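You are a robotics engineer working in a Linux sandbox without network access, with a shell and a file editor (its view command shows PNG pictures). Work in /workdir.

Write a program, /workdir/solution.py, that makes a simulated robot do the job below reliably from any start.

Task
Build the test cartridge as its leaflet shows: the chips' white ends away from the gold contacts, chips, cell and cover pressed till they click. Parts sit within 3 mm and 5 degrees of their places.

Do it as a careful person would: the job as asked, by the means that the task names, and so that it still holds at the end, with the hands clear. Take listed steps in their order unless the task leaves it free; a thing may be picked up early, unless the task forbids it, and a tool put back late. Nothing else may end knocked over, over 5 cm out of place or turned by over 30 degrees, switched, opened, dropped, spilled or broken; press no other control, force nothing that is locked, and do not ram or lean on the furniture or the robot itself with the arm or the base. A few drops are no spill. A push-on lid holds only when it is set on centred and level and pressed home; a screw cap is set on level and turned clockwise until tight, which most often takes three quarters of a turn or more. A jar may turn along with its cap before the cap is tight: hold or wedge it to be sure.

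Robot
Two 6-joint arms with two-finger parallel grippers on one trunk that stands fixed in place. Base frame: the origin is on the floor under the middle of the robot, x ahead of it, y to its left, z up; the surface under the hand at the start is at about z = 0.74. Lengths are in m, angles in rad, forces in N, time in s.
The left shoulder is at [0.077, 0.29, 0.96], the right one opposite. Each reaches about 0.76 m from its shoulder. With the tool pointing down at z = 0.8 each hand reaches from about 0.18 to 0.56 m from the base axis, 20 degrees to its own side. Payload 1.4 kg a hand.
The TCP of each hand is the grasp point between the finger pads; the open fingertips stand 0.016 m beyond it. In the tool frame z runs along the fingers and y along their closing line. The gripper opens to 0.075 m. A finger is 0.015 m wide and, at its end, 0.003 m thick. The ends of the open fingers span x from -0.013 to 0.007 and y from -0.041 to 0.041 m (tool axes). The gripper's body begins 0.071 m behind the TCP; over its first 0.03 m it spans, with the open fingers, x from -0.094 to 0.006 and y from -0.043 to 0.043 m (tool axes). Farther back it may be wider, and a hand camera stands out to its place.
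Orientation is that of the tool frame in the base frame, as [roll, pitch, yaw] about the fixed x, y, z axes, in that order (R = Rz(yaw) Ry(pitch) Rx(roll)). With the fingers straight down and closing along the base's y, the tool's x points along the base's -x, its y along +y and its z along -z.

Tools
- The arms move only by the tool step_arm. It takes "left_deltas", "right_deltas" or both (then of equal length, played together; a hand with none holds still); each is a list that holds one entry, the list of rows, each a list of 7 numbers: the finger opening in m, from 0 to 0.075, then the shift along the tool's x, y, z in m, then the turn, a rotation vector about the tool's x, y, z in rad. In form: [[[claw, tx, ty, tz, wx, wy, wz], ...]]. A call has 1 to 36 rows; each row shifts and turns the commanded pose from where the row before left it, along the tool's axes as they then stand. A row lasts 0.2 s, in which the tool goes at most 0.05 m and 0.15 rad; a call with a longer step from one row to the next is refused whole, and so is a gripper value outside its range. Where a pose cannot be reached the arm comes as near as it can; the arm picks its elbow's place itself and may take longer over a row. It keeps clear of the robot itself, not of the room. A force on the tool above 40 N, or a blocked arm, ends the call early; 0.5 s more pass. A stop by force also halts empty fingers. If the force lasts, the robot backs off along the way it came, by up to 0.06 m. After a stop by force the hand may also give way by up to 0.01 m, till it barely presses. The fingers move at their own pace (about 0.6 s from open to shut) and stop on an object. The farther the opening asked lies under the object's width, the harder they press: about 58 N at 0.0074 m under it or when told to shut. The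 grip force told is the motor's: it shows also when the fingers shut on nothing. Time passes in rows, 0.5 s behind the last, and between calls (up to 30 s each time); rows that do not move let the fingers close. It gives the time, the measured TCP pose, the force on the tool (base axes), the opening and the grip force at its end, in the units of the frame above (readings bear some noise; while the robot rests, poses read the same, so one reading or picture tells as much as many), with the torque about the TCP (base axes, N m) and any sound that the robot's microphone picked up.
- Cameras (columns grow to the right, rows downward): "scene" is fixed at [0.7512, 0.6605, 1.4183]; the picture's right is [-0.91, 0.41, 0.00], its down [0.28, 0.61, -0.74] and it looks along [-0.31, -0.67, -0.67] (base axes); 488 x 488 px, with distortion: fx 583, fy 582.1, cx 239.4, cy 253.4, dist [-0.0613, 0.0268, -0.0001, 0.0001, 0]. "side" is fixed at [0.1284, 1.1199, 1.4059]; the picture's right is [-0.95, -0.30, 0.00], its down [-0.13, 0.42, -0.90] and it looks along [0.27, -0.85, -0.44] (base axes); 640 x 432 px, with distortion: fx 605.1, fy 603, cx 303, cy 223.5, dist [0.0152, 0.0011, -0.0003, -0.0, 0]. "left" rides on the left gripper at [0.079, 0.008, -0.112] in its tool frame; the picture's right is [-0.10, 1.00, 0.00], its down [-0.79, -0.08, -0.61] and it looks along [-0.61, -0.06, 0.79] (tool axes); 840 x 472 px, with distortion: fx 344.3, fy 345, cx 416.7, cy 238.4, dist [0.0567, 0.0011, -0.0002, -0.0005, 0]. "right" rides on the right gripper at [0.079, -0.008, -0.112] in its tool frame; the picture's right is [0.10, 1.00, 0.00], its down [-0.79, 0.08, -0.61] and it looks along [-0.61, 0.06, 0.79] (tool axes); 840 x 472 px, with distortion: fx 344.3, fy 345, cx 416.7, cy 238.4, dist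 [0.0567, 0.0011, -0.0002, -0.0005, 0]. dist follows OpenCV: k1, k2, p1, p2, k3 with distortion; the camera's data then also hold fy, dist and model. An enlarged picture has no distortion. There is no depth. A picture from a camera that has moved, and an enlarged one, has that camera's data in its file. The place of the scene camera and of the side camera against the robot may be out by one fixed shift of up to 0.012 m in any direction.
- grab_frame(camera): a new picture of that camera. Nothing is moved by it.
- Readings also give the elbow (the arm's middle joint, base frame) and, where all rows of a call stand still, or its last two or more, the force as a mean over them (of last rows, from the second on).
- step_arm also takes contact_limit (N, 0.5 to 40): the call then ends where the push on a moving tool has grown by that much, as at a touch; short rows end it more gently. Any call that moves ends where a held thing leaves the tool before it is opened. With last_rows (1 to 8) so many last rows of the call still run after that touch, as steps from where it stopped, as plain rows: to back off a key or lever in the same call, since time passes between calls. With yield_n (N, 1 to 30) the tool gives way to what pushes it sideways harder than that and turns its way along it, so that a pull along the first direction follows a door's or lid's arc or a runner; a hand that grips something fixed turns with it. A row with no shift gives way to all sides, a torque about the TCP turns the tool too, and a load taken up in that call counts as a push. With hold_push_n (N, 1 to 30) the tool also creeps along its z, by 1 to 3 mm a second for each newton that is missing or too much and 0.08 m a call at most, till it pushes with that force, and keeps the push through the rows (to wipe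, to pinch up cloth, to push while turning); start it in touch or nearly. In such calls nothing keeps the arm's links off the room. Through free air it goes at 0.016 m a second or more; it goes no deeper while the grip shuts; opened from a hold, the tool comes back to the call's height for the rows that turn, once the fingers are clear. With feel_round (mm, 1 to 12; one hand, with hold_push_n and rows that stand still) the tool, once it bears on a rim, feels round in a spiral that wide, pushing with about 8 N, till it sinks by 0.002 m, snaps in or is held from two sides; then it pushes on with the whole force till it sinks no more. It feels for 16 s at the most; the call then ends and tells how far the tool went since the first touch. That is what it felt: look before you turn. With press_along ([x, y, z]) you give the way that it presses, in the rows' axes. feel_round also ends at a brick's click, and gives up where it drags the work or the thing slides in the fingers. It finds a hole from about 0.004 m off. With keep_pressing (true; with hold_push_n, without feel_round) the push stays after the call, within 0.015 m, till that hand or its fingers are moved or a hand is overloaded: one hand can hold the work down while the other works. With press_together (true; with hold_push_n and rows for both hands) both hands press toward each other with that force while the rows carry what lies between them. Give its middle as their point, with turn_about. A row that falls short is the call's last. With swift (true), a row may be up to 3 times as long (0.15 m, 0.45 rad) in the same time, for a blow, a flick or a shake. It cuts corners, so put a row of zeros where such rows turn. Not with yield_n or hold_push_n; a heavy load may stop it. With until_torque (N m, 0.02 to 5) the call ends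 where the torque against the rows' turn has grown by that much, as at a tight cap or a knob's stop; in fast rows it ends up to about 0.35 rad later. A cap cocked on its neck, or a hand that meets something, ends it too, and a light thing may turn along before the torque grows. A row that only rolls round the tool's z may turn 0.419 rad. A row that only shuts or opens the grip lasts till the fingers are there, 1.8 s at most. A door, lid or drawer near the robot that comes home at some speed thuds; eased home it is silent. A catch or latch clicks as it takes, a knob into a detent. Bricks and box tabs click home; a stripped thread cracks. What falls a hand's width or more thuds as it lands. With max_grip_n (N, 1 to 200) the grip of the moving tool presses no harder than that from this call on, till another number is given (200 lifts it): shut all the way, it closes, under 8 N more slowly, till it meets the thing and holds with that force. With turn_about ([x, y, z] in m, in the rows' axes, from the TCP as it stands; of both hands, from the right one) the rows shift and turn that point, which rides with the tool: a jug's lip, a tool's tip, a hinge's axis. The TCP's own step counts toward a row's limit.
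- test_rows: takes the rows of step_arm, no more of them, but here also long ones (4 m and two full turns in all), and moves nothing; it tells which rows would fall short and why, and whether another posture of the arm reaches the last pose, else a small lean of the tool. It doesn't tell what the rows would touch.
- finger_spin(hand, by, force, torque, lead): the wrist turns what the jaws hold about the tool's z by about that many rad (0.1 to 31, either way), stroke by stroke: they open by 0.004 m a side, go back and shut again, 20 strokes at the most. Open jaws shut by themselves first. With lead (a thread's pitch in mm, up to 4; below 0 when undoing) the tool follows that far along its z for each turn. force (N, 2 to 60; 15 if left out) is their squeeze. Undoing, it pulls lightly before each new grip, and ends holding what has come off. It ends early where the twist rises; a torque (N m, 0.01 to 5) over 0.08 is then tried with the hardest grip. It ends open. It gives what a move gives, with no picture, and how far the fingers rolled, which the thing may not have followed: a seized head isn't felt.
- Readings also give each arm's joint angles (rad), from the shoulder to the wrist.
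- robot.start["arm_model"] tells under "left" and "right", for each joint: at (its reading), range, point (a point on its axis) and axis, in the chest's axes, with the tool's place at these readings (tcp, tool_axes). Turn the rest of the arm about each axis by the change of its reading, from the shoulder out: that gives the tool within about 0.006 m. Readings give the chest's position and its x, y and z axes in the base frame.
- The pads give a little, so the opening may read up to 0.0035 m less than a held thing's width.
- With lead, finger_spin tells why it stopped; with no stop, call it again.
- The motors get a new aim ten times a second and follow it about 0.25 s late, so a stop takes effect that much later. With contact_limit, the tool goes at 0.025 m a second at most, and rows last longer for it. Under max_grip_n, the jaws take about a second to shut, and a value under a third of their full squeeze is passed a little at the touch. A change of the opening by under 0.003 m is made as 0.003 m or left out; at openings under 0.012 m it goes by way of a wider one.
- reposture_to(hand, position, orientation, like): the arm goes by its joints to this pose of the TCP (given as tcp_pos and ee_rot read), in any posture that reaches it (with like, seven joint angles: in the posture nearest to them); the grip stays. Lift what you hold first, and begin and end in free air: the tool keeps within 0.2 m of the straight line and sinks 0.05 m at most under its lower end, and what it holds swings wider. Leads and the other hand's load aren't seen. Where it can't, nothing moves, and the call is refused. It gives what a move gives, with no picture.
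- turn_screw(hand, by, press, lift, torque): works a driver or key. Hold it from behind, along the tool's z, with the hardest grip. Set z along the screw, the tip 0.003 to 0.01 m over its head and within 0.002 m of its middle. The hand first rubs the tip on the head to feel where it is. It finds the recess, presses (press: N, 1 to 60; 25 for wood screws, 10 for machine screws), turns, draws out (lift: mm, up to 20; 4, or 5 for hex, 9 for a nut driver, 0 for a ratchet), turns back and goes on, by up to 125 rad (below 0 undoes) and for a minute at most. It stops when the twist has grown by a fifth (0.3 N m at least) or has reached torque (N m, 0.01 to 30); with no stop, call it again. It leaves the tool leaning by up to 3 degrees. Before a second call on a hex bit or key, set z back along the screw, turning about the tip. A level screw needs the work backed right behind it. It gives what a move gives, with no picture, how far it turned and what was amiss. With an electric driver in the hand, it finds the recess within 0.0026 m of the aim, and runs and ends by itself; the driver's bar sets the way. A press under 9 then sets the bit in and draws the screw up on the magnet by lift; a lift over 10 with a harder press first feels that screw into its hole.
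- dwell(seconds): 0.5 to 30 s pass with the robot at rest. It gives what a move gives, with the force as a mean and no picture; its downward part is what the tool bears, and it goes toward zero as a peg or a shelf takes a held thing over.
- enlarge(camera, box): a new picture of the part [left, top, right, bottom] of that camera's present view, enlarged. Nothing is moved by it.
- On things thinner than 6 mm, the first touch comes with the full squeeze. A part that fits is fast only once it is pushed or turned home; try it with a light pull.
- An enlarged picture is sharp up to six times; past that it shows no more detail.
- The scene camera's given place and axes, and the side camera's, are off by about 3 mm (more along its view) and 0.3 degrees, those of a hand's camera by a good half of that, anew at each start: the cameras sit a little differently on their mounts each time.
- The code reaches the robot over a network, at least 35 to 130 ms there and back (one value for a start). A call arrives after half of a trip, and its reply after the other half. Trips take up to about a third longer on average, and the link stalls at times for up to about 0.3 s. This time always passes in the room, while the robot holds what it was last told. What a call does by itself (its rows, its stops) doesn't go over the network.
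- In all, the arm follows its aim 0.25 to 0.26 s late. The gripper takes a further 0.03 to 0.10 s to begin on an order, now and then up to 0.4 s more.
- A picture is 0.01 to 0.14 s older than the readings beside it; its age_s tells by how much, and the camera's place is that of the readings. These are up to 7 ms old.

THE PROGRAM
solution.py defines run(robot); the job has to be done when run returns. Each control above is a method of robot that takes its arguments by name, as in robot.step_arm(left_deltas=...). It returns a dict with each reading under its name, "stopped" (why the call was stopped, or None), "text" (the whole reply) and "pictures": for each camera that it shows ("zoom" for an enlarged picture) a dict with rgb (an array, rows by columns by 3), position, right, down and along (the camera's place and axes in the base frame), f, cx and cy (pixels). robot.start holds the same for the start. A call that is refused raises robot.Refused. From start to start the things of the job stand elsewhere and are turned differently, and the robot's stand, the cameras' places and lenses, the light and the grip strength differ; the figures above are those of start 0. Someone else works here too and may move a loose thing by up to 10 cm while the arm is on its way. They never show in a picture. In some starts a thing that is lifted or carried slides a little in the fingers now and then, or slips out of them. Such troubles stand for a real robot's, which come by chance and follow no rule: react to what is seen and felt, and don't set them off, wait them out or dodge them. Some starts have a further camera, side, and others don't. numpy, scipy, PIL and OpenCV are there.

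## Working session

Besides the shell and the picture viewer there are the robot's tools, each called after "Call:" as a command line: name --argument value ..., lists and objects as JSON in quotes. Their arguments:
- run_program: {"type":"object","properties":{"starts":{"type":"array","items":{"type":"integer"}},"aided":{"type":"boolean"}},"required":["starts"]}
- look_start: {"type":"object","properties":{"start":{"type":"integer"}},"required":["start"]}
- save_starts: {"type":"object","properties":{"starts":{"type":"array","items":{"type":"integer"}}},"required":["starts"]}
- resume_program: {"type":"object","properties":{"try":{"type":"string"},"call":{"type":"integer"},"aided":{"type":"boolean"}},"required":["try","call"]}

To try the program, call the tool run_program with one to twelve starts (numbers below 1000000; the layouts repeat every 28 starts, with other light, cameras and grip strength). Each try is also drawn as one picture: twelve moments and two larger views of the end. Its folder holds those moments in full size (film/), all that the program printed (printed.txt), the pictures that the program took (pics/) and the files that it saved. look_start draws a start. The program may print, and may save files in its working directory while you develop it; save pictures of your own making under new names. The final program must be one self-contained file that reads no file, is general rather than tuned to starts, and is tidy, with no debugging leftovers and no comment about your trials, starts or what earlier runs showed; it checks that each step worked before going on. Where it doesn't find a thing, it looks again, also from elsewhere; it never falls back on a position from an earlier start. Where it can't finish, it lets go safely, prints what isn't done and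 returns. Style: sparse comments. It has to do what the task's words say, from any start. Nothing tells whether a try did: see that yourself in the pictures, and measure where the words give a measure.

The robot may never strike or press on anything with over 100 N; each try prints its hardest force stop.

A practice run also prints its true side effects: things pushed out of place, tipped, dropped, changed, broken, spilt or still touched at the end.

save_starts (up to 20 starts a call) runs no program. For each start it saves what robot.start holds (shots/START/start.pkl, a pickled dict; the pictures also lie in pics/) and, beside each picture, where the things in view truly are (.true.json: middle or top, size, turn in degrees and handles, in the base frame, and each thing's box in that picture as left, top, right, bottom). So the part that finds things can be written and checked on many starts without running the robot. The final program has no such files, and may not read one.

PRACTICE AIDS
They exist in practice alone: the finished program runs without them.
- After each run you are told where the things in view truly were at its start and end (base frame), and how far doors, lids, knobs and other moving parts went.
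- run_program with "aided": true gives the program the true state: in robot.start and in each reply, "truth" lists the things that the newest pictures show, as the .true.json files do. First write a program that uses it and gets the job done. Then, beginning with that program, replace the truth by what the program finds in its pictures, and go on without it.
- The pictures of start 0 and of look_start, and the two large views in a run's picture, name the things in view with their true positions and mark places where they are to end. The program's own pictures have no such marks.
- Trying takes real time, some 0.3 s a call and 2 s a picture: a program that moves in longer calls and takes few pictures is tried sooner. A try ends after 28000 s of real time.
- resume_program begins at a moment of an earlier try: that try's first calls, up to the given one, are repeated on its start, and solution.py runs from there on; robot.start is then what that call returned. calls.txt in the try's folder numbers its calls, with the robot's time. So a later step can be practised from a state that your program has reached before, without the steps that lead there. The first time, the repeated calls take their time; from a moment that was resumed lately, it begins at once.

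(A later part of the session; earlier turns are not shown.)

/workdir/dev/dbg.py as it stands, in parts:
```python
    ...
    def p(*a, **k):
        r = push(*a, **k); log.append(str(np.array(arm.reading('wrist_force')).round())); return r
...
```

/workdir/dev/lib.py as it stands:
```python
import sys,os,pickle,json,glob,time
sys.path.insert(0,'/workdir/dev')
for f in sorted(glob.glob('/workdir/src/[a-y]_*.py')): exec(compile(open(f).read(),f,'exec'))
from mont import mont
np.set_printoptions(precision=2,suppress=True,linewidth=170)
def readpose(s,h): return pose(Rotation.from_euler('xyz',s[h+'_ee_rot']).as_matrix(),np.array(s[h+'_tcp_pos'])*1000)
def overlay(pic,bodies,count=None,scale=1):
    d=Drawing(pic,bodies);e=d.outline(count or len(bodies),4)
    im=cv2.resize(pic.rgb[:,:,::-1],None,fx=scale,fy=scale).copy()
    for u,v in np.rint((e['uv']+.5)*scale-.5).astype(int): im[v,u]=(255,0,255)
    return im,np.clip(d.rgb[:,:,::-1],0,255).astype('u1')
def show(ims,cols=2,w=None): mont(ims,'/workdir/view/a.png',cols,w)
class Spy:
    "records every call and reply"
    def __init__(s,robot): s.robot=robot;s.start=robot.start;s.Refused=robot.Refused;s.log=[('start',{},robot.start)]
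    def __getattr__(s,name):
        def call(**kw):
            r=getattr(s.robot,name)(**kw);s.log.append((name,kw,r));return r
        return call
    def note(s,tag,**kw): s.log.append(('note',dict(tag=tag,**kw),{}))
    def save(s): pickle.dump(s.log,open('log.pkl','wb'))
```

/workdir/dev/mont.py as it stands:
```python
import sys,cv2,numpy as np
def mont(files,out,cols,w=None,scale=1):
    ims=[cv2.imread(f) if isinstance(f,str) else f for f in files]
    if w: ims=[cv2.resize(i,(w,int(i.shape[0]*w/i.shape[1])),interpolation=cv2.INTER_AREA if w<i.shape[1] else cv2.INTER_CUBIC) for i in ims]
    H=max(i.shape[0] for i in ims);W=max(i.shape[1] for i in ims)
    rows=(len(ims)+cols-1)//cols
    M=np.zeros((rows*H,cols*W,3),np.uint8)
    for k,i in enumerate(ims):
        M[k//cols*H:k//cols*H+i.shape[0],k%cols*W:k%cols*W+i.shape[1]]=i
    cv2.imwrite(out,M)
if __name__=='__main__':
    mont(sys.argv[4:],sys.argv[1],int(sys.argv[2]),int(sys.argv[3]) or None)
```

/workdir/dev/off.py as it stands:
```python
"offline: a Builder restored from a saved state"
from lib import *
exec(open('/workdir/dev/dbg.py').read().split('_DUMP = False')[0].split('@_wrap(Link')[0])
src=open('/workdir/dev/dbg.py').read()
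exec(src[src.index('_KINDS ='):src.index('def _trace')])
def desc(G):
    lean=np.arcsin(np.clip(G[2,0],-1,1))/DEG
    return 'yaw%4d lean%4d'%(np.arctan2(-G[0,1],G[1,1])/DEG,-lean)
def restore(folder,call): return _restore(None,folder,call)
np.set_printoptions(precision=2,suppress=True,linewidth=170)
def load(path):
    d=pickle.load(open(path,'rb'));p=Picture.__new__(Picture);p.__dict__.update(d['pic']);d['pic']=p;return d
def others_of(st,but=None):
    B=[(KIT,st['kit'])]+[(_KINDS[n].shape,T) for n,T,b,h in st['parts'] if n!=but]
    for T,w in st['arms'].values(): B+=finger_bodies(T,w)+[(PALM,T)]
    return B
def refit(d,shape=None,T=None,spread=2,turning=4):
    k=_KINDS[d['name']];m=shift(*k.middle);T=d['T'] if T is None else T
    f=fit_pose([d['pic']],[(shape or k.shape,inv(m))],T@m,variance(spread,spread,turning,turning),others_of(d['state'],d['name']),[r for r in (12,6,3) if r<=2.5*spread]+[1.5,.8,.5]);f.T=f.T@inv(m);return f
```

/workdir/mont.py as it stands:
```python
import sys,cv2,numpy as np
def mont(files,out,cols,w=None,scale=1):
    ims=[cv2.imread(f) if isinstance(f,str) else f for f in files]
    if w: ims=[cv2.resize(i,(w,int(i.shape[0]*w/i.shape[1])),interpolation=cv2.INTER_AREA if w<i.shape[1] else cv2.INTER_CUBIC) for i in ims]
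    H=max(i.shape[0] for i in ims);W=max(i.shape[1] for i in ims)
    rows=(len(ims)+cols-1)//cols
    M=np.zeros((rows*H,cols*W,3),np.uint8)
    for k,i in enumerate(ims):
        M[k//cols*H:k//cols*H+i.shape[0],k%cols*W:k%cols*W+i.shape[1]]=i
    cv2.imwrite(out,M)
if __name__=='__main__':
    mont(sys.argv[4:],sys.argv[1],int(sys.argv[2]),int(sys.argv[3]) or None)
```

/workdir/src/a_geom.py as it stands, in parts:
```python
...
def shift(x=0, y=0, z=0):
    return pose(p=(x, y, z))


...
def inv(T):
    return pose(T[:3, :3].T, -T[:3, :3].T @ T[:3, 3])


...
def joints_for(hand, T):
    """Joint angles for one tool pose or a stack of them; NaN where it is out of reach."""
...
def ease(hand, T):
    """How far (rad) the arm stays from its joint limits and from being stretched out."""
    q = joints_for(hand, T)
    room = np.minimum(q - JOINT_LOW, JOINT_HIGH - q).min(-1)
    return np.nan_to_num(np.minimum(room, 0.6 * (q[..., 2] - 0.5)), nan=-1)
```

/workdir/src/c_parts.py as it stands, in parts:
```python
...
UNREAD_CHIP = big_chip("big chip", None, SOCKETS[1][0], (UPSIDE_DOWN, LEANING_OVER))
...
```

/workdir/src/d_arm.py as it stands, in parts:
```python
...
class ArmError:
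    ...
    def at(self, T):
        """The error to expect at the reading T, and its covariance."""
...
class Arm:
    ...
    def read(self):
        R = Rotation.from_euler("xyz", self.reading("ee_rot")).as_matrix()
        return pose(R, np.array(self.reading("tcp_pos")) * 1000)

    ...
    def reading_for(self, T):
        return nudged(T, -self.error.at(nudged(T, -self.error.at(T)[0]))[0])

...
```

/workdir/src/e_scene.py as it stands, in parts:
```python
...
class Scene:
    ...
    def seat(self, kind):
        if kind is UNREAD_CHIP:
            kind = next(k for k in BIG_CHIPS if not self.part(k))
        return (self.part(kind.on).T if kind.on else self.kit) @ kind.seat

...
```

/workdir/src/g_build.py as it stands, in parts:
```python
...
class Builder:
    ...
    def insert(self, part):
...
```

View /workdir/view/a.png

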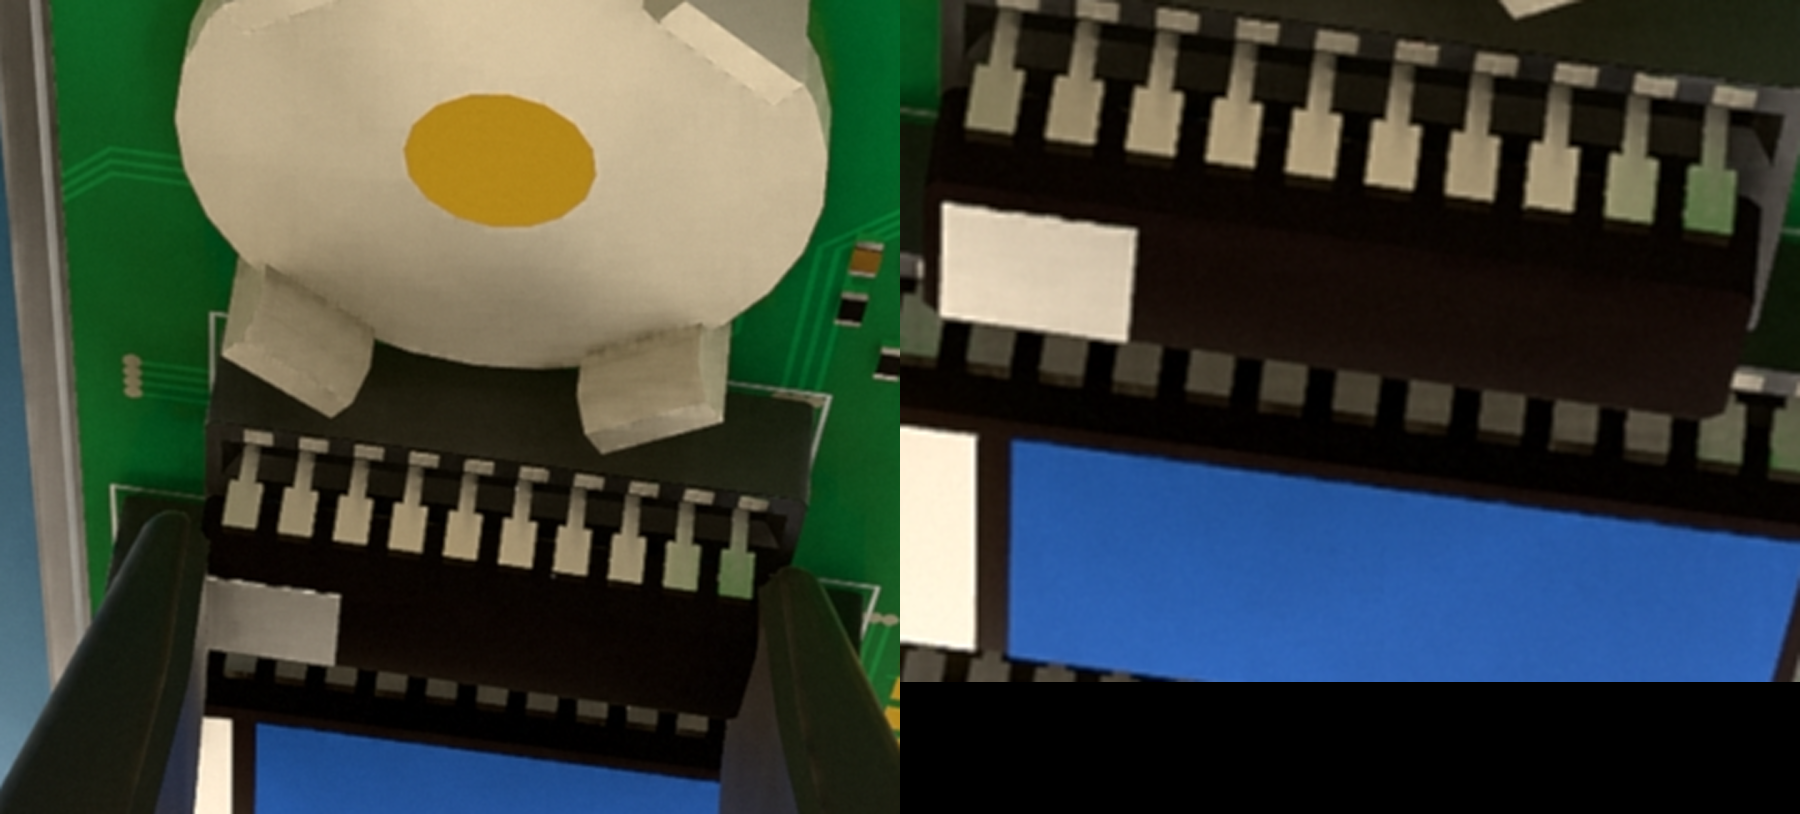

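```bash
cd /workdir && rm -f view/a.png; ls runs/022_start11/o20[1238]* runs/022_start11/o22[013]*; python mont.py view/a.png 2 700 runs/022_start11/o20[12]*.jpg runs/022_start11/o22[01]*.jpg; grep -n -B6 -A2 "Trouble" runs/022_start2/printed.txt | cut -c1-190 | head -90
```

```text
runs/022_start11/o201_4.jpg
runs/022_start11/o202_5.jpg
runs/022_start11/o203_6.jpg
runs/022_start11/o208_7.jpg
runs/022_start11/o220_0.jpg
runs/022_start11/o221_1.jpg
runs/022_start11/o223_2.jpg
77-[190]   find program chip True [ 0.4  2.8 -0.2  0.2  0.2 -4. ] 0.53 134
78-[192]   find program chip True [ 1.2 -3.3  1.7  8.   0.7 -4.7] 0.60 154
79-[198]   home 5 [-0.9 -3.9  2.2] [1.2 4.6 0.9] [2.9 0.8 0.4] [2.1 0.1 0.5] [ 0.9 -0.6 -0.6 -0.4 -0.2  0.4] look 0.00
80-[200]   find program chip False [ 1.7 -0.7  0.5  3.4  0.6 -1.7] 0.21 57
81-[201]   find program chip False [0. 0. 0. 0. 0. 0.] 0.00 0
82-[201]   gripped 46.2 [ 2.7 -3.4 -1.8 -0.8 -0.1 -0.4]
83:Trouble: the program chip is not where it was
84-[201] RECOVER t=248 real=459
85-[204]   SET_ASIDE program chip [370.1  26.3 866.4] yaw 120 tilt 107 t=257 real=472
--
110-[262]   gripped 13.1 [-0.6 -0.   0.8 -0.2 -0.4  0. ]
111-[264] INSERT program chip [383.5  39.  753.1] yaw -136 tilt 1 t=344 real=605
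112-[273]   home 3 [1.8 2.7 1.5] [0.6 0.5 0.9] [ 0.5 -0.1 -0.4  0.2 -0.1 -0.1] look 0.60
113-[275]   misfit [0.3 5.2 0.3] [ 0.3  0.1  5.2  0.2 -0.2 -0. ]
114-[278]   look left zoom [0. 0. 0. 0. 0. 0.] 0.22 571
115-[278]   home 0   look 0.22
116:Trouble: the place for the program chip is not to be seen
117-[278] RECOVER t=361 real=647
118-[279]   SET_ASIDE program chip [519.2  14.9 785.9] yaw -1 tilt 0 t=362 real=649
--
129-[295]   home 2 [-0.2  3.8  1.1] [ 0.6 -0.8 -1.4 -0.1  0.   0. ] look 0.51
130-[297]   look left zoom [ 0.5  0.3  0.6 -0.4  0.6  0.3] 0.43 387
131-[298]   gripped 13.3 [ 0.4 -0.1  0.2 -0.1  0.   0.1]
132-[300]   look left zoom [-0.3  2.3 -1.6  0.2 -0.2 -0.4] 0.44 569
133-[300] INSERT program chip [454.9 -27.1 762.1] yaw -90 tilt 0 t=400 real=699
134-[303]   look left zoom [0. 0. 0. 0. 0. 0.] 0.38 1068
135:Trouble: the place for the program chip is not to be seen
136-[303] RECOVER t=404 real=711
137-[304]   SET_ASIDE program chip [516.6  14.  798.9] yaw -1 tilt 1 t=406 real=713
```

View /workdir/view/a.png

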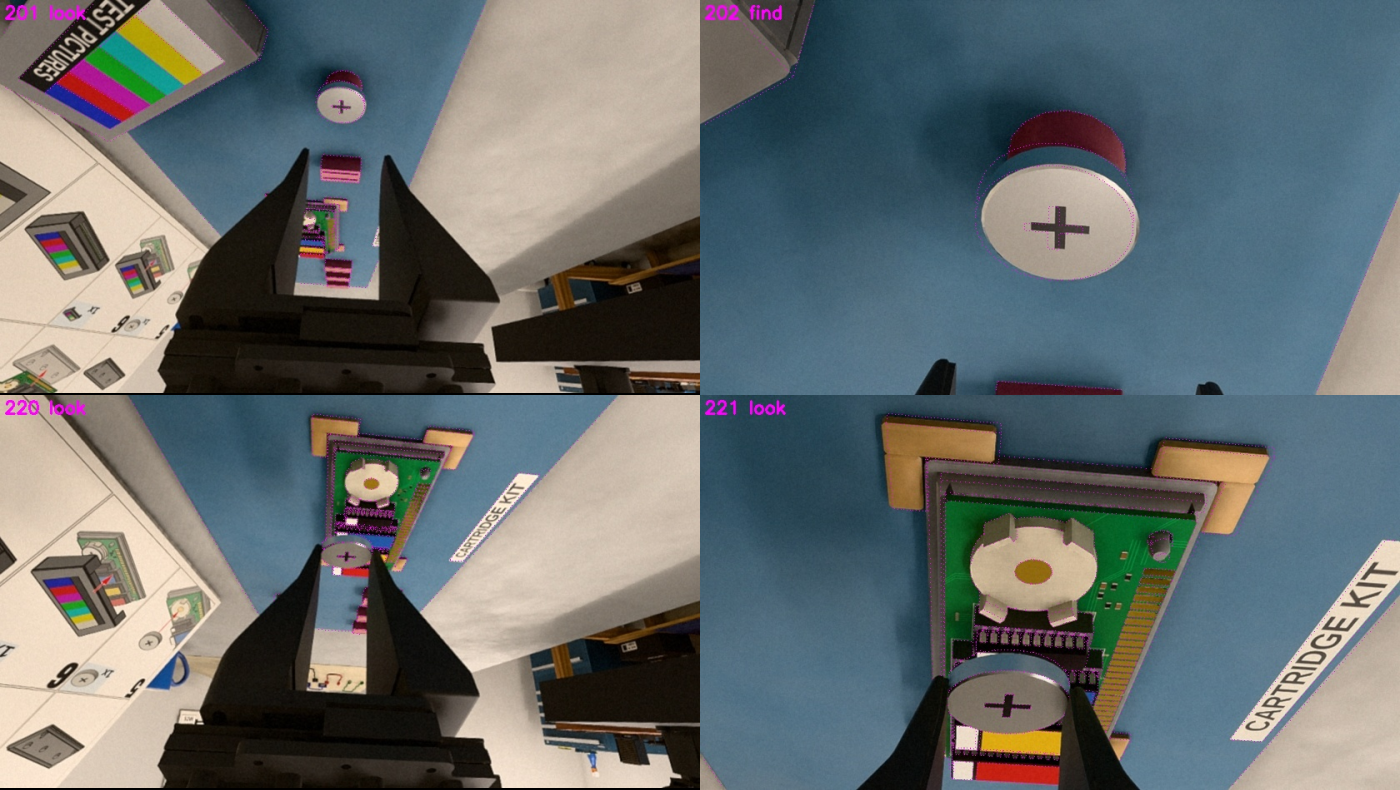

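```bash
cd /workdir && sed -n 66,82p runs/022_start2/printed.txt | cut -c1-200; rm -f view/a.png; R=runs/022_start2; python mont.py view/a.png 2 760 $R/o190*.jpg $R/o198*.jpg $R/o200*.jpg $R/o275*.jpg $(ls $R/o278*.jpg | head -1) $R/o303*.jpg
```

```text
[160]   home 2 [-0.5  2.6  2.9] [-0.1  0.1 -0.4  0.   0.1 -0.1] look 0.75
[163]   *** heard: snap
[164]   bear True [-4. -2. -0.] [-1. -0.  7.] [ 1.  0. 12.] grip 0 [517.4 -31.6 788.5] yaw 89 tilt 160
[166] PICK big chip [389.5 184.7 749.6] yaw -99 tilt 180 t=198 real=376
[173]   close left w 15.8 [388.9 184.7 757.9] yaw -99 tilt 175
[177]   home 2 [-1.4  0.9  1.5] [ 0.1 -0.4 -1.   0.1  0.1 -0.1] look 0.85
[180]   gripped 15.0 [ 0.9  0.1 -0.4 -0.1  0.1  0.1]
[182] HAND_OVER big chip [390.3 184.3 765. ] yaw -99 tilt 180 t=224 real=409
[187]   look right wide [0. 0. 0. 0. 0. 0.] 0.00 0
[188]   read True big chip -> program chip [   4.8   -2.1   -0.2   12.1 -174.4  -40.3]
[188]   close right w 36.5 [375.6 -17.1 860.7] yaw 93 tilt 112
[190]   find program chip True [ 0.4  2.8 -0.2  0.2  0.2 -4. ] 0.53 134
[192]   find program chip True [ 1.2 -3.3  1.7  8.   0.7 -4.7] 0.60 154
[198]   home 5 [-0.9 -3.9  2.2] [1.2 4.6 0.9] [2.9 0.8 0.4] [2.1 0.1 0.5] [ 0.9 -0.6 -0.6 -0.4 -0.2  0.4] look 0.00
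[200]   find program chip False [ 1.7 -0.7  0.5  3.4  0.6 -1.7] 0.21 57
[201]   find program chip False [0. 0. 0. 0. 0. 0.] 0.00 0
[201]   gripped 46.2 [ 2.7 -3.4 -1.8 -0.8 -0.1 -0.4]
```

View /workdir/view/a.png

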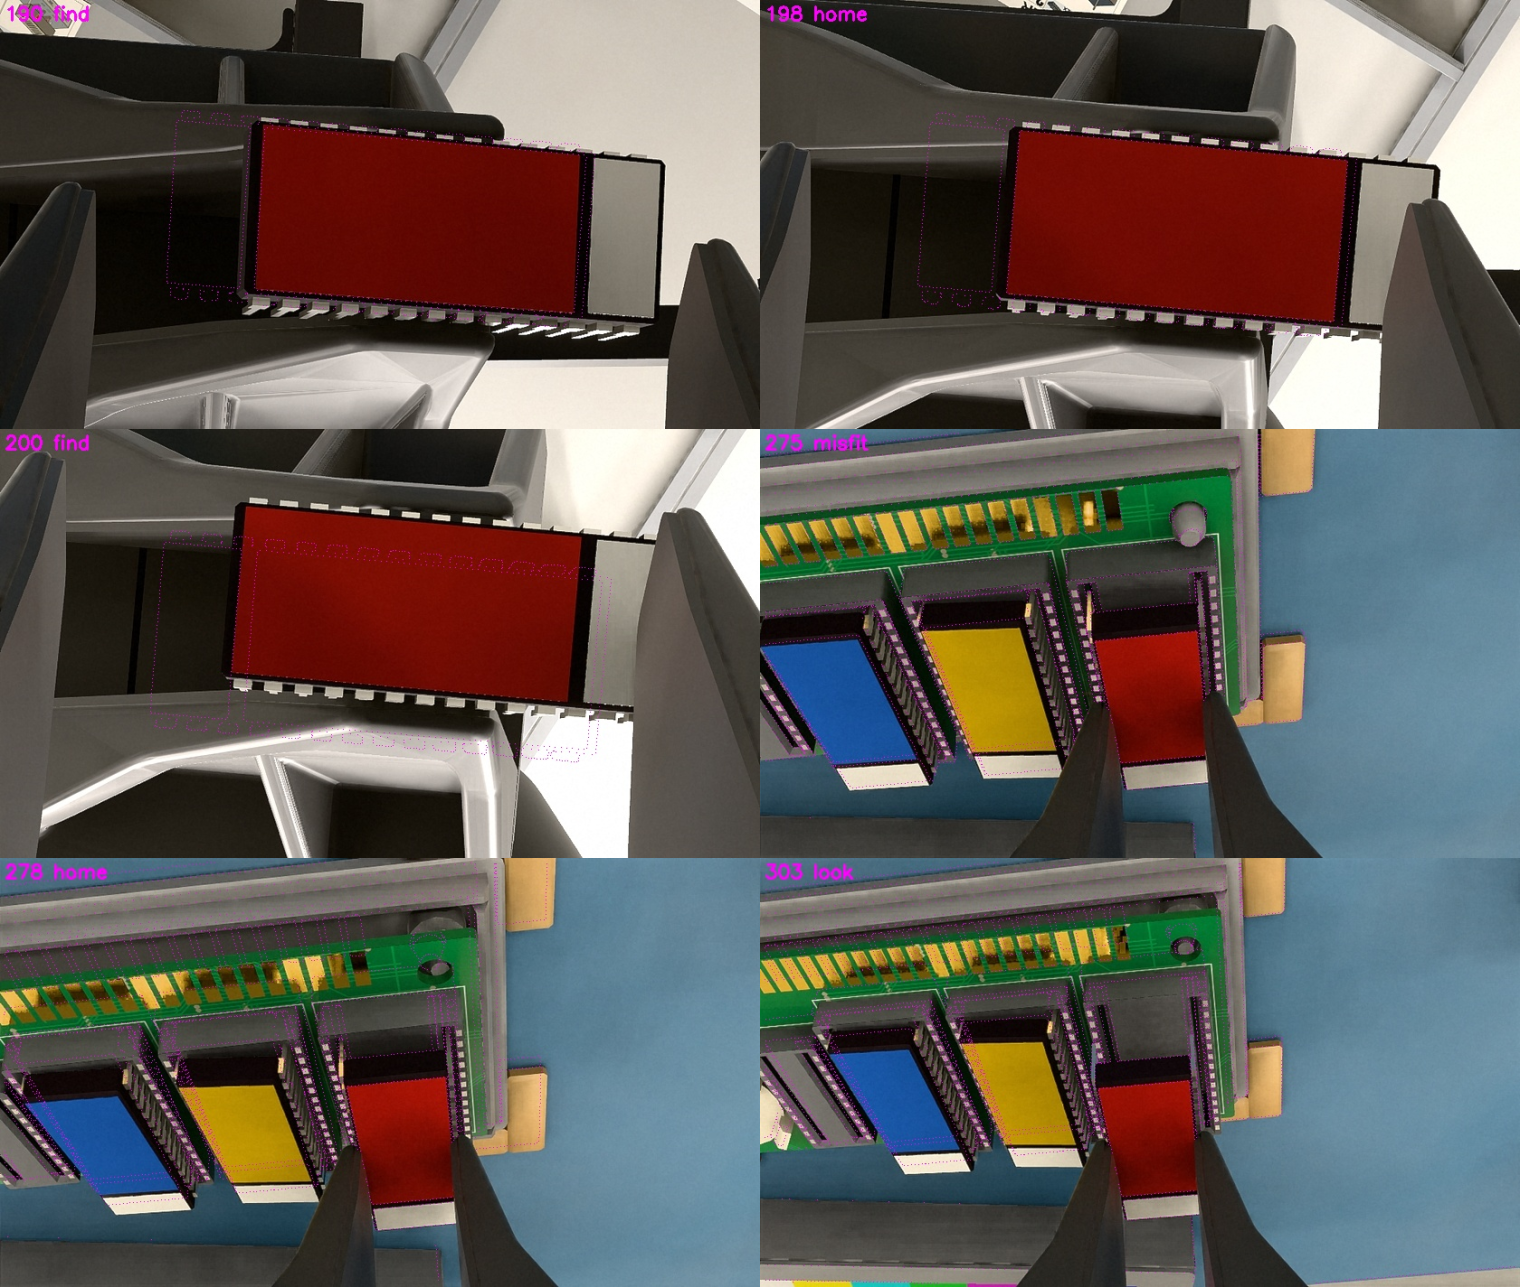

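```bash
cd /workdir && grep -n -B7 "Trouble" runs/022_start1/printed.txt | cut -c1-220 | head -50; grep -n -B4 "Trouble" runs/022_start2/printed.txt | cut -c1-260 | sed -n 7,30p | grep -B4 -E "label|hand does"
```

```text
30-[ 49]   close left w 15.8 [402.6 -96.5 757.4] yaw -89 tilt 165
31-[ 51]   find big chip True [-0.2  6.6  1.9 -0.3 -0.7 -0.2] 0.93 183
32-[ 53]   home 2 [ 2.6 -6.1  0.3] [-0.3 -0.9 -0.4 -0.2  0.2  0.1] look 0.73
33-[ 56]   gripped 14.8 [-0.6 -0.5 -0.1 -0.   0.3  0.1]
34-[ 58] HAND_OVER big chip [401.2 -92.2 764.9] yaw 90 tilt 180 t=71 real=129
35-[ 63]   look right wide [0. 0. 0. 0. 0. 0.] 0.00 0
36-[ 64]   read False big chip -> big chip [0. 0. 0. 0. 0. 0.]
37:Trouble: the chip's label cannot be read
--
65-[147]   home 2 [-0.1  1.4  1.3] [-0.2 -0.7  0.5  0.2 -0.2  0. ] look 0.76
66-[156]   bear False [ 4. -2.  3.] [ 4. -2. 11.] [ 2. -0. 16.] [ 1.  1. 20.] [-3.  1. 25.] [-4.  1. 27.] [-5.  3. 29.] [-3.  2. 30.] grip 0 [521.4  59.4 790.4] yaw -90 tilt 160
67-[158]   misfit [0.9 3.4 5.1] [ 0.8  0.2  3.4 -0.  -5.1 -0.3]
68-[164]   home 3 [0.4 1.7 2.7] [-0.1  1.2 -0.7] [ 0.3  0.2 -0.1  0.  -0.1 -0.1] look 0.75
69-[168]   *** heard: snap
70-[169]   bear True [ 6. -2.  7.] [-1.  1. 12.] [ 1. -1. 18.] [ 2. -1. 17.] grip 0 [521.4  59.4 789.8] yaw -91 tilt 160
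71-[171] PICK big chip [427.9  68.7 745.4] yaw -17 tilt 180 t=221 real=392
72:Trouble: there is no way to take the big chip
--
85-[203]   *** heard: snap
86-[204]   bear True [0. 0. 6.] [ 1. -2. 12.] [-1.  0. 13.] grip 52 [517.6  13.6 785.6] yaw -1 tilt 160
87-[207] misfit [0.6 1.1 0.7] [ 0.6  0.   1.1  0.4 -0.5 -0. ]
88-[207] PRESS memory chip [521.3  13.6 761. ] yaw -0 tilt 1 t=263 real=479
89-[215]   home 3 [0.5 1.7 1.9] [-0.   1.1 -0.1] [-0.1  0.2 -0.5 -0.   0.1  0.2] look 0.76
90-[223]   bear True [-1.  0.  3.] [ 3. -1.  8.] [ 3. -1. 13.] [ 4. -0. 15.] [-0.  1. 18.] [-0.  2. 24.] [-2.  2. 26.] grip 0 [520.7  16.4 787.5] yaw -90 tilt 155
91-[225] PICK big chip [428.6  68.5 745.7] yaw -17 tilt 180 t=282 real=518
92:Trouble: there is no way to take the big chip
--
103-[245]   find big chip True [-3.3 -2.   5.4 -0.5  1.2 -0.3] 0.90 137
104-[245]   close right w 15.8 [418.5  69.9 765.8] yaw 166 tilt 173
105-[249]   home 2 [-0.7  0.9  1.7] [-0.4  0.9  0.2  0.2 -0.1 -0.3] look 0.94
106-[255]   gripped 14.8 [ 0.4  0.1  0.1 -0.   0.1 -0.4]
107-[257] HAND_OVER big chip [416.8  69.9 768.6] yaw 166 tilt 158 t=344 real=600
108-[260]   look right zoom [-3.8 -1.4  5.1 -0.1  0.4  0.8] 0.95 104
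109-[264]   read False big chip -> big chip [0. 0. 0. 0. 0. 0.]
110:Trouble: the chip's label cannot be read
--
114-[273] search left [341.5  17.2 902.2] yaw -0 tilt 175
115-[275] FOUND big chip [387.7  15.  750.3] yaw -45 tilt 180
116-[275] identify picture chip [386.1  16.1 740. ] True (0.8s)
117-[275] PICK big chip [387.7  15.  750.3] yaw -45 tilt 180 t=391 real=669
118-[278]   look left zoom [ 3.4  4.3 -4.6  0.3  0.2  0.3] 0.79 191
119-[278]   find big chip False [ 11.3  -3.1 -12.2  -0.2  -0.4   0. ] 0.00 0
120-[279]   find big chip False [ 10.7   0.4 -10.5  -0.2  -0.4  -0.5] 0.00 0
121:Trouble: the big chip is not where it was
--
124-[284] FOUND big chip [387.7  15.  750.2] yaw -45 tilt 180
125-[284] identify picture chip [386.2  16.1 740. ] True (0.9s)
126-[284] PICK big chip [387.7  15.  750.2] yaw -45 tilt 180 t=407 real=689
127-[286]   look left wide [-2.7 -4.2  2.7 -0.4 -0.2 -0.4] 0.90 1008
128-[287]   look left zoom [ 3.5  4.4 -4.9  0.3  0.2  0.3] 0.79 218
```

```bash
cd /workdir && rm -f view/a.png; R=runs/022_start1; python mont.py view/a.png 2 700 $R/o063*.jpg $R/o064*.jpg $R/o264*.jpg $(ls $R/o013*.jpg $R/o014*.jpg $R/o015*.jpg 2>/dev/null| head -3); grep -E "FOUND|identify" $R/printed.txt | head -12 | cut -c1-120; grep -B3 -h "hand does not" runs/022_start*/printed.txt | cut -c1-330
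```

```text
[  8] FOUND bottom shell [516.8  15.2 751. ] yaw -0 tilt 0
[  9] FOUND board [581.4 200.  763. ] yaw -0 tilt 0
[ 10] FOUND logic chip [ 487.  -109.2  758. ] yaw -0 tilt 0
[ 11] FOUND coin cell [ 486.9 -179.6  761. ] yaw -0 tilt 0
[ 12] FOUND cover [ 597.  -197.4  750.8] yaw -41 tilt 0
[ 12] identify cover [ 587.  -204.6  751. ] True (1.7s)
[ 13] FOUND big chip [402.3 -89.5 751. ] yaw 91 tilt 180
[ 13] identify program chip [402.6 -88.  740. ] True (1.3s)
[ 14] FOUND big chip [427.9  68.7 745.4] yaw -17 tilt 180
[ 14] identify program chip [422.7  71.  740. ] True (1.1s)
[ 15] FOUND big chip [428.6  68.5 745.7] yaw -17 tilt 180
[ 15] identify program chip [422.7  71.  740. ] True (1.6s)
[116]   gripped 35.5 [ 1.2  1.1 -0.4  0.2  0.1 -0.1]
[118] INSERT program chip [502.9 316.1 753.2] yaw -11 tilt 0 t=124 real=247
[145]   home 12 [2.1 9.5 5.3] [ 3.2  9.  10.1] [ 3.6  8.9 11.2] [ 2.9  8.1 11.6] [2.7 5.8 4.8] [0.6 3.8 1.4] [-1.   1.8 -1.3] [-0.4  1.5  3.9] [ 4.2  3.4 13.1] [ 4.7  6.4 12.5] [2.2 7.5 3.9] [ 1.1  5.3  0.5 -0.4  0.3 -1.4] look 0.77
Trouble: the hand does not come to its place
```

View /workdir/view/a.png

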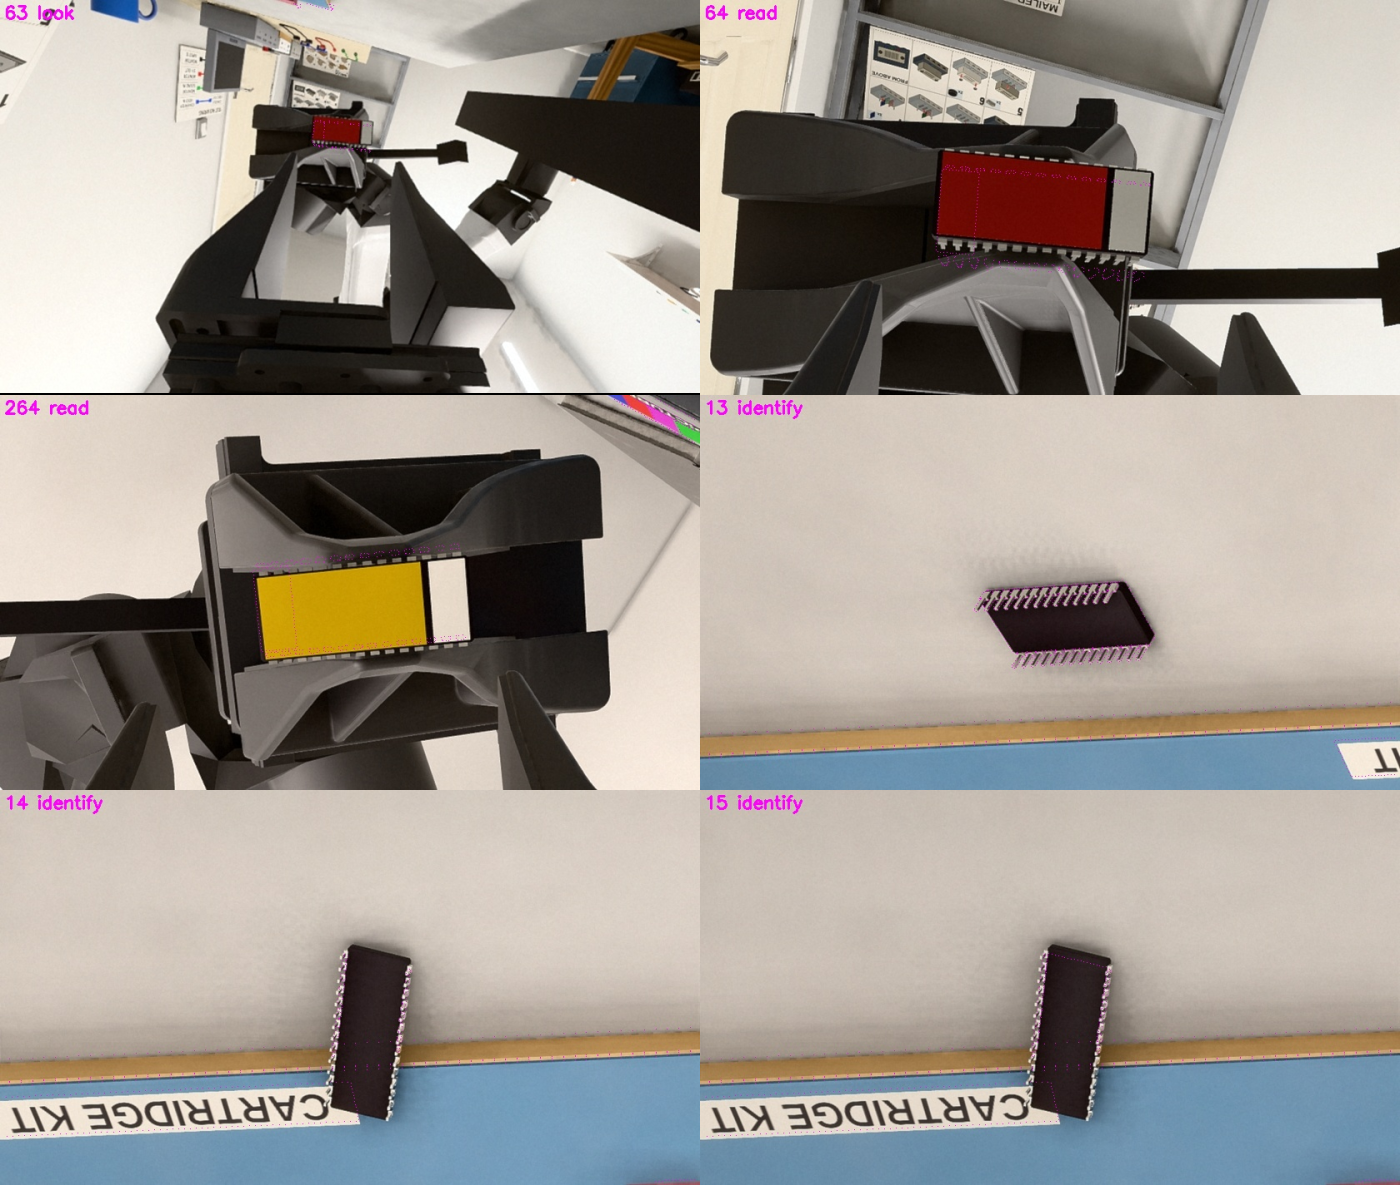

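```bash
cd /workdir/dev && cat > /tmp/q.py <<'EOF'
import sys; sys.path.insert(0,'/workdir/dev')
from off import *
import re
for run in sorted(glob.glob('/workdir/runs/022_start*')):
    L=open(run+'/printed.txt').read().split('\n')
    for i,l in enumerate(L):
        if ' INSERT' not in l: continue
        call=int(l[1:4]); b=restore(os.path.basename(run),call); p=[p for p in b.scene.parts if p.arm][0]; a=p.arm
        if p.kind is UNREAD_CHIP: continue
        T=b.scene.seat(p.kind)@shift(z=p.kind.hover)@inv(p.held)
        nxt=[int(m.group(1)) for k in L[i+1:] for m in [re.match(r'\[ *(\d+)\] *(PICK|PRESS|RECOVER)',k)] if m][0]
        a2=restore(os.path.basename(run),nxt).arms[a.hand]
        n=[k for k in L[i+1:] if ' home ' in k][:1]
        R=a2.reading_for(T)
        print(run[-7:],call,a.hand[0],desc(T),'plan %.2f gp %.2f later %.2f'%(a.ease(T),ease(a.hand,a.reading_for(T)),ease(a.hand,R)),a2.error.at(R)[0].round(1),'homes',n[0].split()[n[0].split().index('home')+1] if n else '', joints_for(a.hand,R).round(2)[[2,3,5]])
EOF
python /tmp/q.py
```

```text
_start1 29 l yaw -90 lean  24 plan 0.25 gp 0.23 later 0.21 [ 4.2 -0.9 -1.5 -1.6  1.   2.2] homes 2 [ 0.85  0.95 -1.06]
_start1 103 r yaw   0 lean  30 plan 0.11 gp 0.14 later 0.07 [ 4.2 -5.5 -2.8  0.2 -0.5  1.1] homes 2 [0.62 0.88 0.69]
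_start1 189 l yaw   0 lean  19 plan 0.28 gp 0.25 later 0.25 [ 4.7 -2.8 -3.4 -2.5  0.6  2.1] homes 3 [0.91 0.85 0.5 ]
start11 33 l yaw -89 lean  20 plan 0.27 gp 0.42 later 0.43 [ -2.3  19.6 -11.    2.2   6.4   1.2] homes 5 [ 1.22  0.73 -1.1 ]
start11 63 l yaw -90 lean  14 plan 0.33 gp 0.47 later 0.47 [-3.1 19.6 -9.5  1.9  6.3  1.3] homes 2 [ 1.28  0.76 -1.17]
start11 104 l yaw -89 lean  19 plan 0.29 gp 0.42 later 0.42 [ -2.   19.5 -10.4   2.2   6.2   1.2] homes 4 [ 1.2   0.75 -1.1 ]
start11 138 l yaw  89 lean   9 plan 0.06 gp 0.07 later 0.09 [ 0.  19.1 -8.2  1.9  6.1  2. ] homes 2 [1.14 1.   1.97]
start11 183 l yaw -90 lean  24 plan 0.32 gp 0.44 later 0.44 [ -1.8  20.3 -12.4   2.3   6.3   1.1] homes 2 [ 1.24  0.67 -1.08]
start11 218 r yaw  89 lean  28 plan 0.09 gp -0.09 later -0.08 [-5.1  5.6  1.  -0.1 -0.8 -2.4] homes 5 [ 0.37  1.17 -1.  ]
start11 274 l yaw -90 lean  15 plan 0.25 gp 0.39 later 0.40 [ -2.6  21.5 -10.6   2.4   6.3   1.2] homes 3 [ 1.16  0.79 -1.08]
_start2 45 l yaw -89 lean  35 plan 0.26 gp 0.29 later 0.28 [ 8.4 -1.  -5.5  3.3 -3.1 -2.5] homes 8 [ 0.97  0.72 -0.88]
_start2 82 r yaw   0 lean  20 plan 0.26 gp 0.29 later 0.30 [ 4.6 -3.7 -3.9 -0.4  1.3 -0.9] homes 3 [1.   0.75 0.56]
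_start2 129 r yaw  89 lean  19 plan 0.19 gp 0.23 later 0.24 [ 4.5 -6.  -3.3 -0.8  1.4 -1.1] homes 4 [ 0.89  0.95 -1.03]
_start2 264 l yaw   0 lean  20 plan 0.24 gp 0.27 later 0.27 [ 6.8  2.4 -1.4  4.2 -1.5 -3.3] homes 3 [0.95 0.83 0.61]
_start2 300 l yaw   0 lean  20 plan 0.26 gp 0.28 later 0.28 [ 5.8  1.3 -3.6  4.1 -1.4 -3.3] homes 3 [0.97 0.8  0.6 ]
_start2 327 l yaw   0 lean  20 plan 0.27 gp 0.29 later 0.29 [ 6.5  3.2 -3.4  4.2 -1.3 -3. ] homes 5 [0.98 0.8  0.6 ]
_start2 375 r yaw  88 lean  19 plan 0.30 gp 0.32 later 0.32 [ 3.3 -3.9 -3.2 -0.6  1.3 -0.9] homes 7 [ 1.04  0.86 -1.05]
_start2 414 r yaw  89 lean  21 plan 0.42 gp 0.44 later 0.44 [ 3.4 -4.1 -3.3 -0.4  1.4 -0.8] homes 6 [ 1.23  0.72 -1.1 ]
_start2 485 r yaw  89 lean  19 plan 0.22 gp 0.26 later 0.26 [ 3.8 -4.9 -3.4 -0.7  1.3 -0.9] homes 12 [ 0.93  0.93 -1.04]
_start3 31 l yaw -89 lean  20 plan 0.33 gp 0.36 later 0.35 [15.1  9.  -4.   3.4 -0.2  0.5] homes 6 [ 1.09  0.87 -1.12]
_start3 63 l yaw   0 lean  10 plan 0.33 gp 0.37 later 0.35 [14.9  8.7 -3.2  3.1  0.3  0.5] homes 1 [1.09 0.87 0.36]
_start4 35 l yaw -90 lean  24 plan 0.23 gp 0.26 later 0.27 [-5.7  4.  -4.1  1.9 -0.5 -1.7] homes 5 [ 0.95  0.88 -1.  ]
_start4 65 l yaw   0 lean  19 plan 0.35 gp 0.39 later 0.39 [-6.1  5.6 -3.   2.5  0.7 -1.5] homes 6 [1.14 0.7  0.54]
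_start4 101 l yaw -89 lean  14 plan 0.25 gp 0.29 later 0.29 [-5.1  4.9 -2.4  2.2 -0.1 -1.6] homes 4 [ 0.99  0.96 -1.04]
_start4 150 l yaw   0 lean  20 plan 0.26 gp 0.31 later 0.31 [-6.3  5.6 -3.3  2.6  0.5 -1.5] homes 3 [1.01 0.77 0.58]
_start4 182 r yaw  90 lean  24 plan 0.29 gp 0.27 later 0.29 [-4.5  0.6 -2.8 -1.7 -1.5  2. ] homes 4 [ 0.98  0.81 -0.95]
_start4 230 r yaw  89 lean  25 plan 0.36 gp 0.37 later 0.36 [-5.1  0.9 -3.1 -1.7 -1.6  2. ] homes 3 [ 1.11  0.74 -0.99]
_start6 27 l yaw -90 lean  25 plan 0.23 gp 0.25 later 0.27 [ 4.5  2.9 -4.2  1.2 -2.4 -6.6] homes 9 [ 0.95  0.88 -0.91]
_start6 82 l yaw   0 lean  20 plan 0.26 gp 0.32 later 0.31 [-0.9  8.3 -4.4  3.8  0.8 -7.1] homes 6 [1.02 0.77 0.68]
_start6 118 l yaw  89 lean   0 plan 0.08 gp -0.03 later -0.03 [-5.   1.  -2.7  1.   0.8 -7.6] homes 12 [1.07 1.04 2.09]
_start6 166 l yaw -90 lean  24 plan 0.31 gp 0.35 later 0.36 [ 5.1  3.7 -4.2  1.5 -2.3 -6.7] homes 1 [ 1.1   0.81 -0.94]
_start6 211 l yaw -90 lean  19 plan 0.28 gp 0.33 later 0.32 [ 5.1  3.6 -3.7  1.3 -1.7 -6.9] homes 2 [ 1.04  0.91 -0.98]
_start6 258 r yaw  89 lean  24 plan 0.14 gp 0.27 later 0.26 [ 0.7 -5.6 -7.3 -3.2  2.9  0.8] homes 2 [ 0.94  0.83 -0.96]
_start6 283 r yaw  89 lean  25 plan 0.31 gp 0.40 later 0.41 [ 0.8 -4.1 -8.3 -2.8  3.   0.9] homes 4 [ 1.18  0.66 -1.  ]
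_start6 318 r yaw  89 lean  24 plan 0.10 gp 0.24 later 0.24 [ 1.1 -5.8 -7.8 -3.2  2.8  0.9] homes 2 [ 0.9   0.81 -0.92]
```

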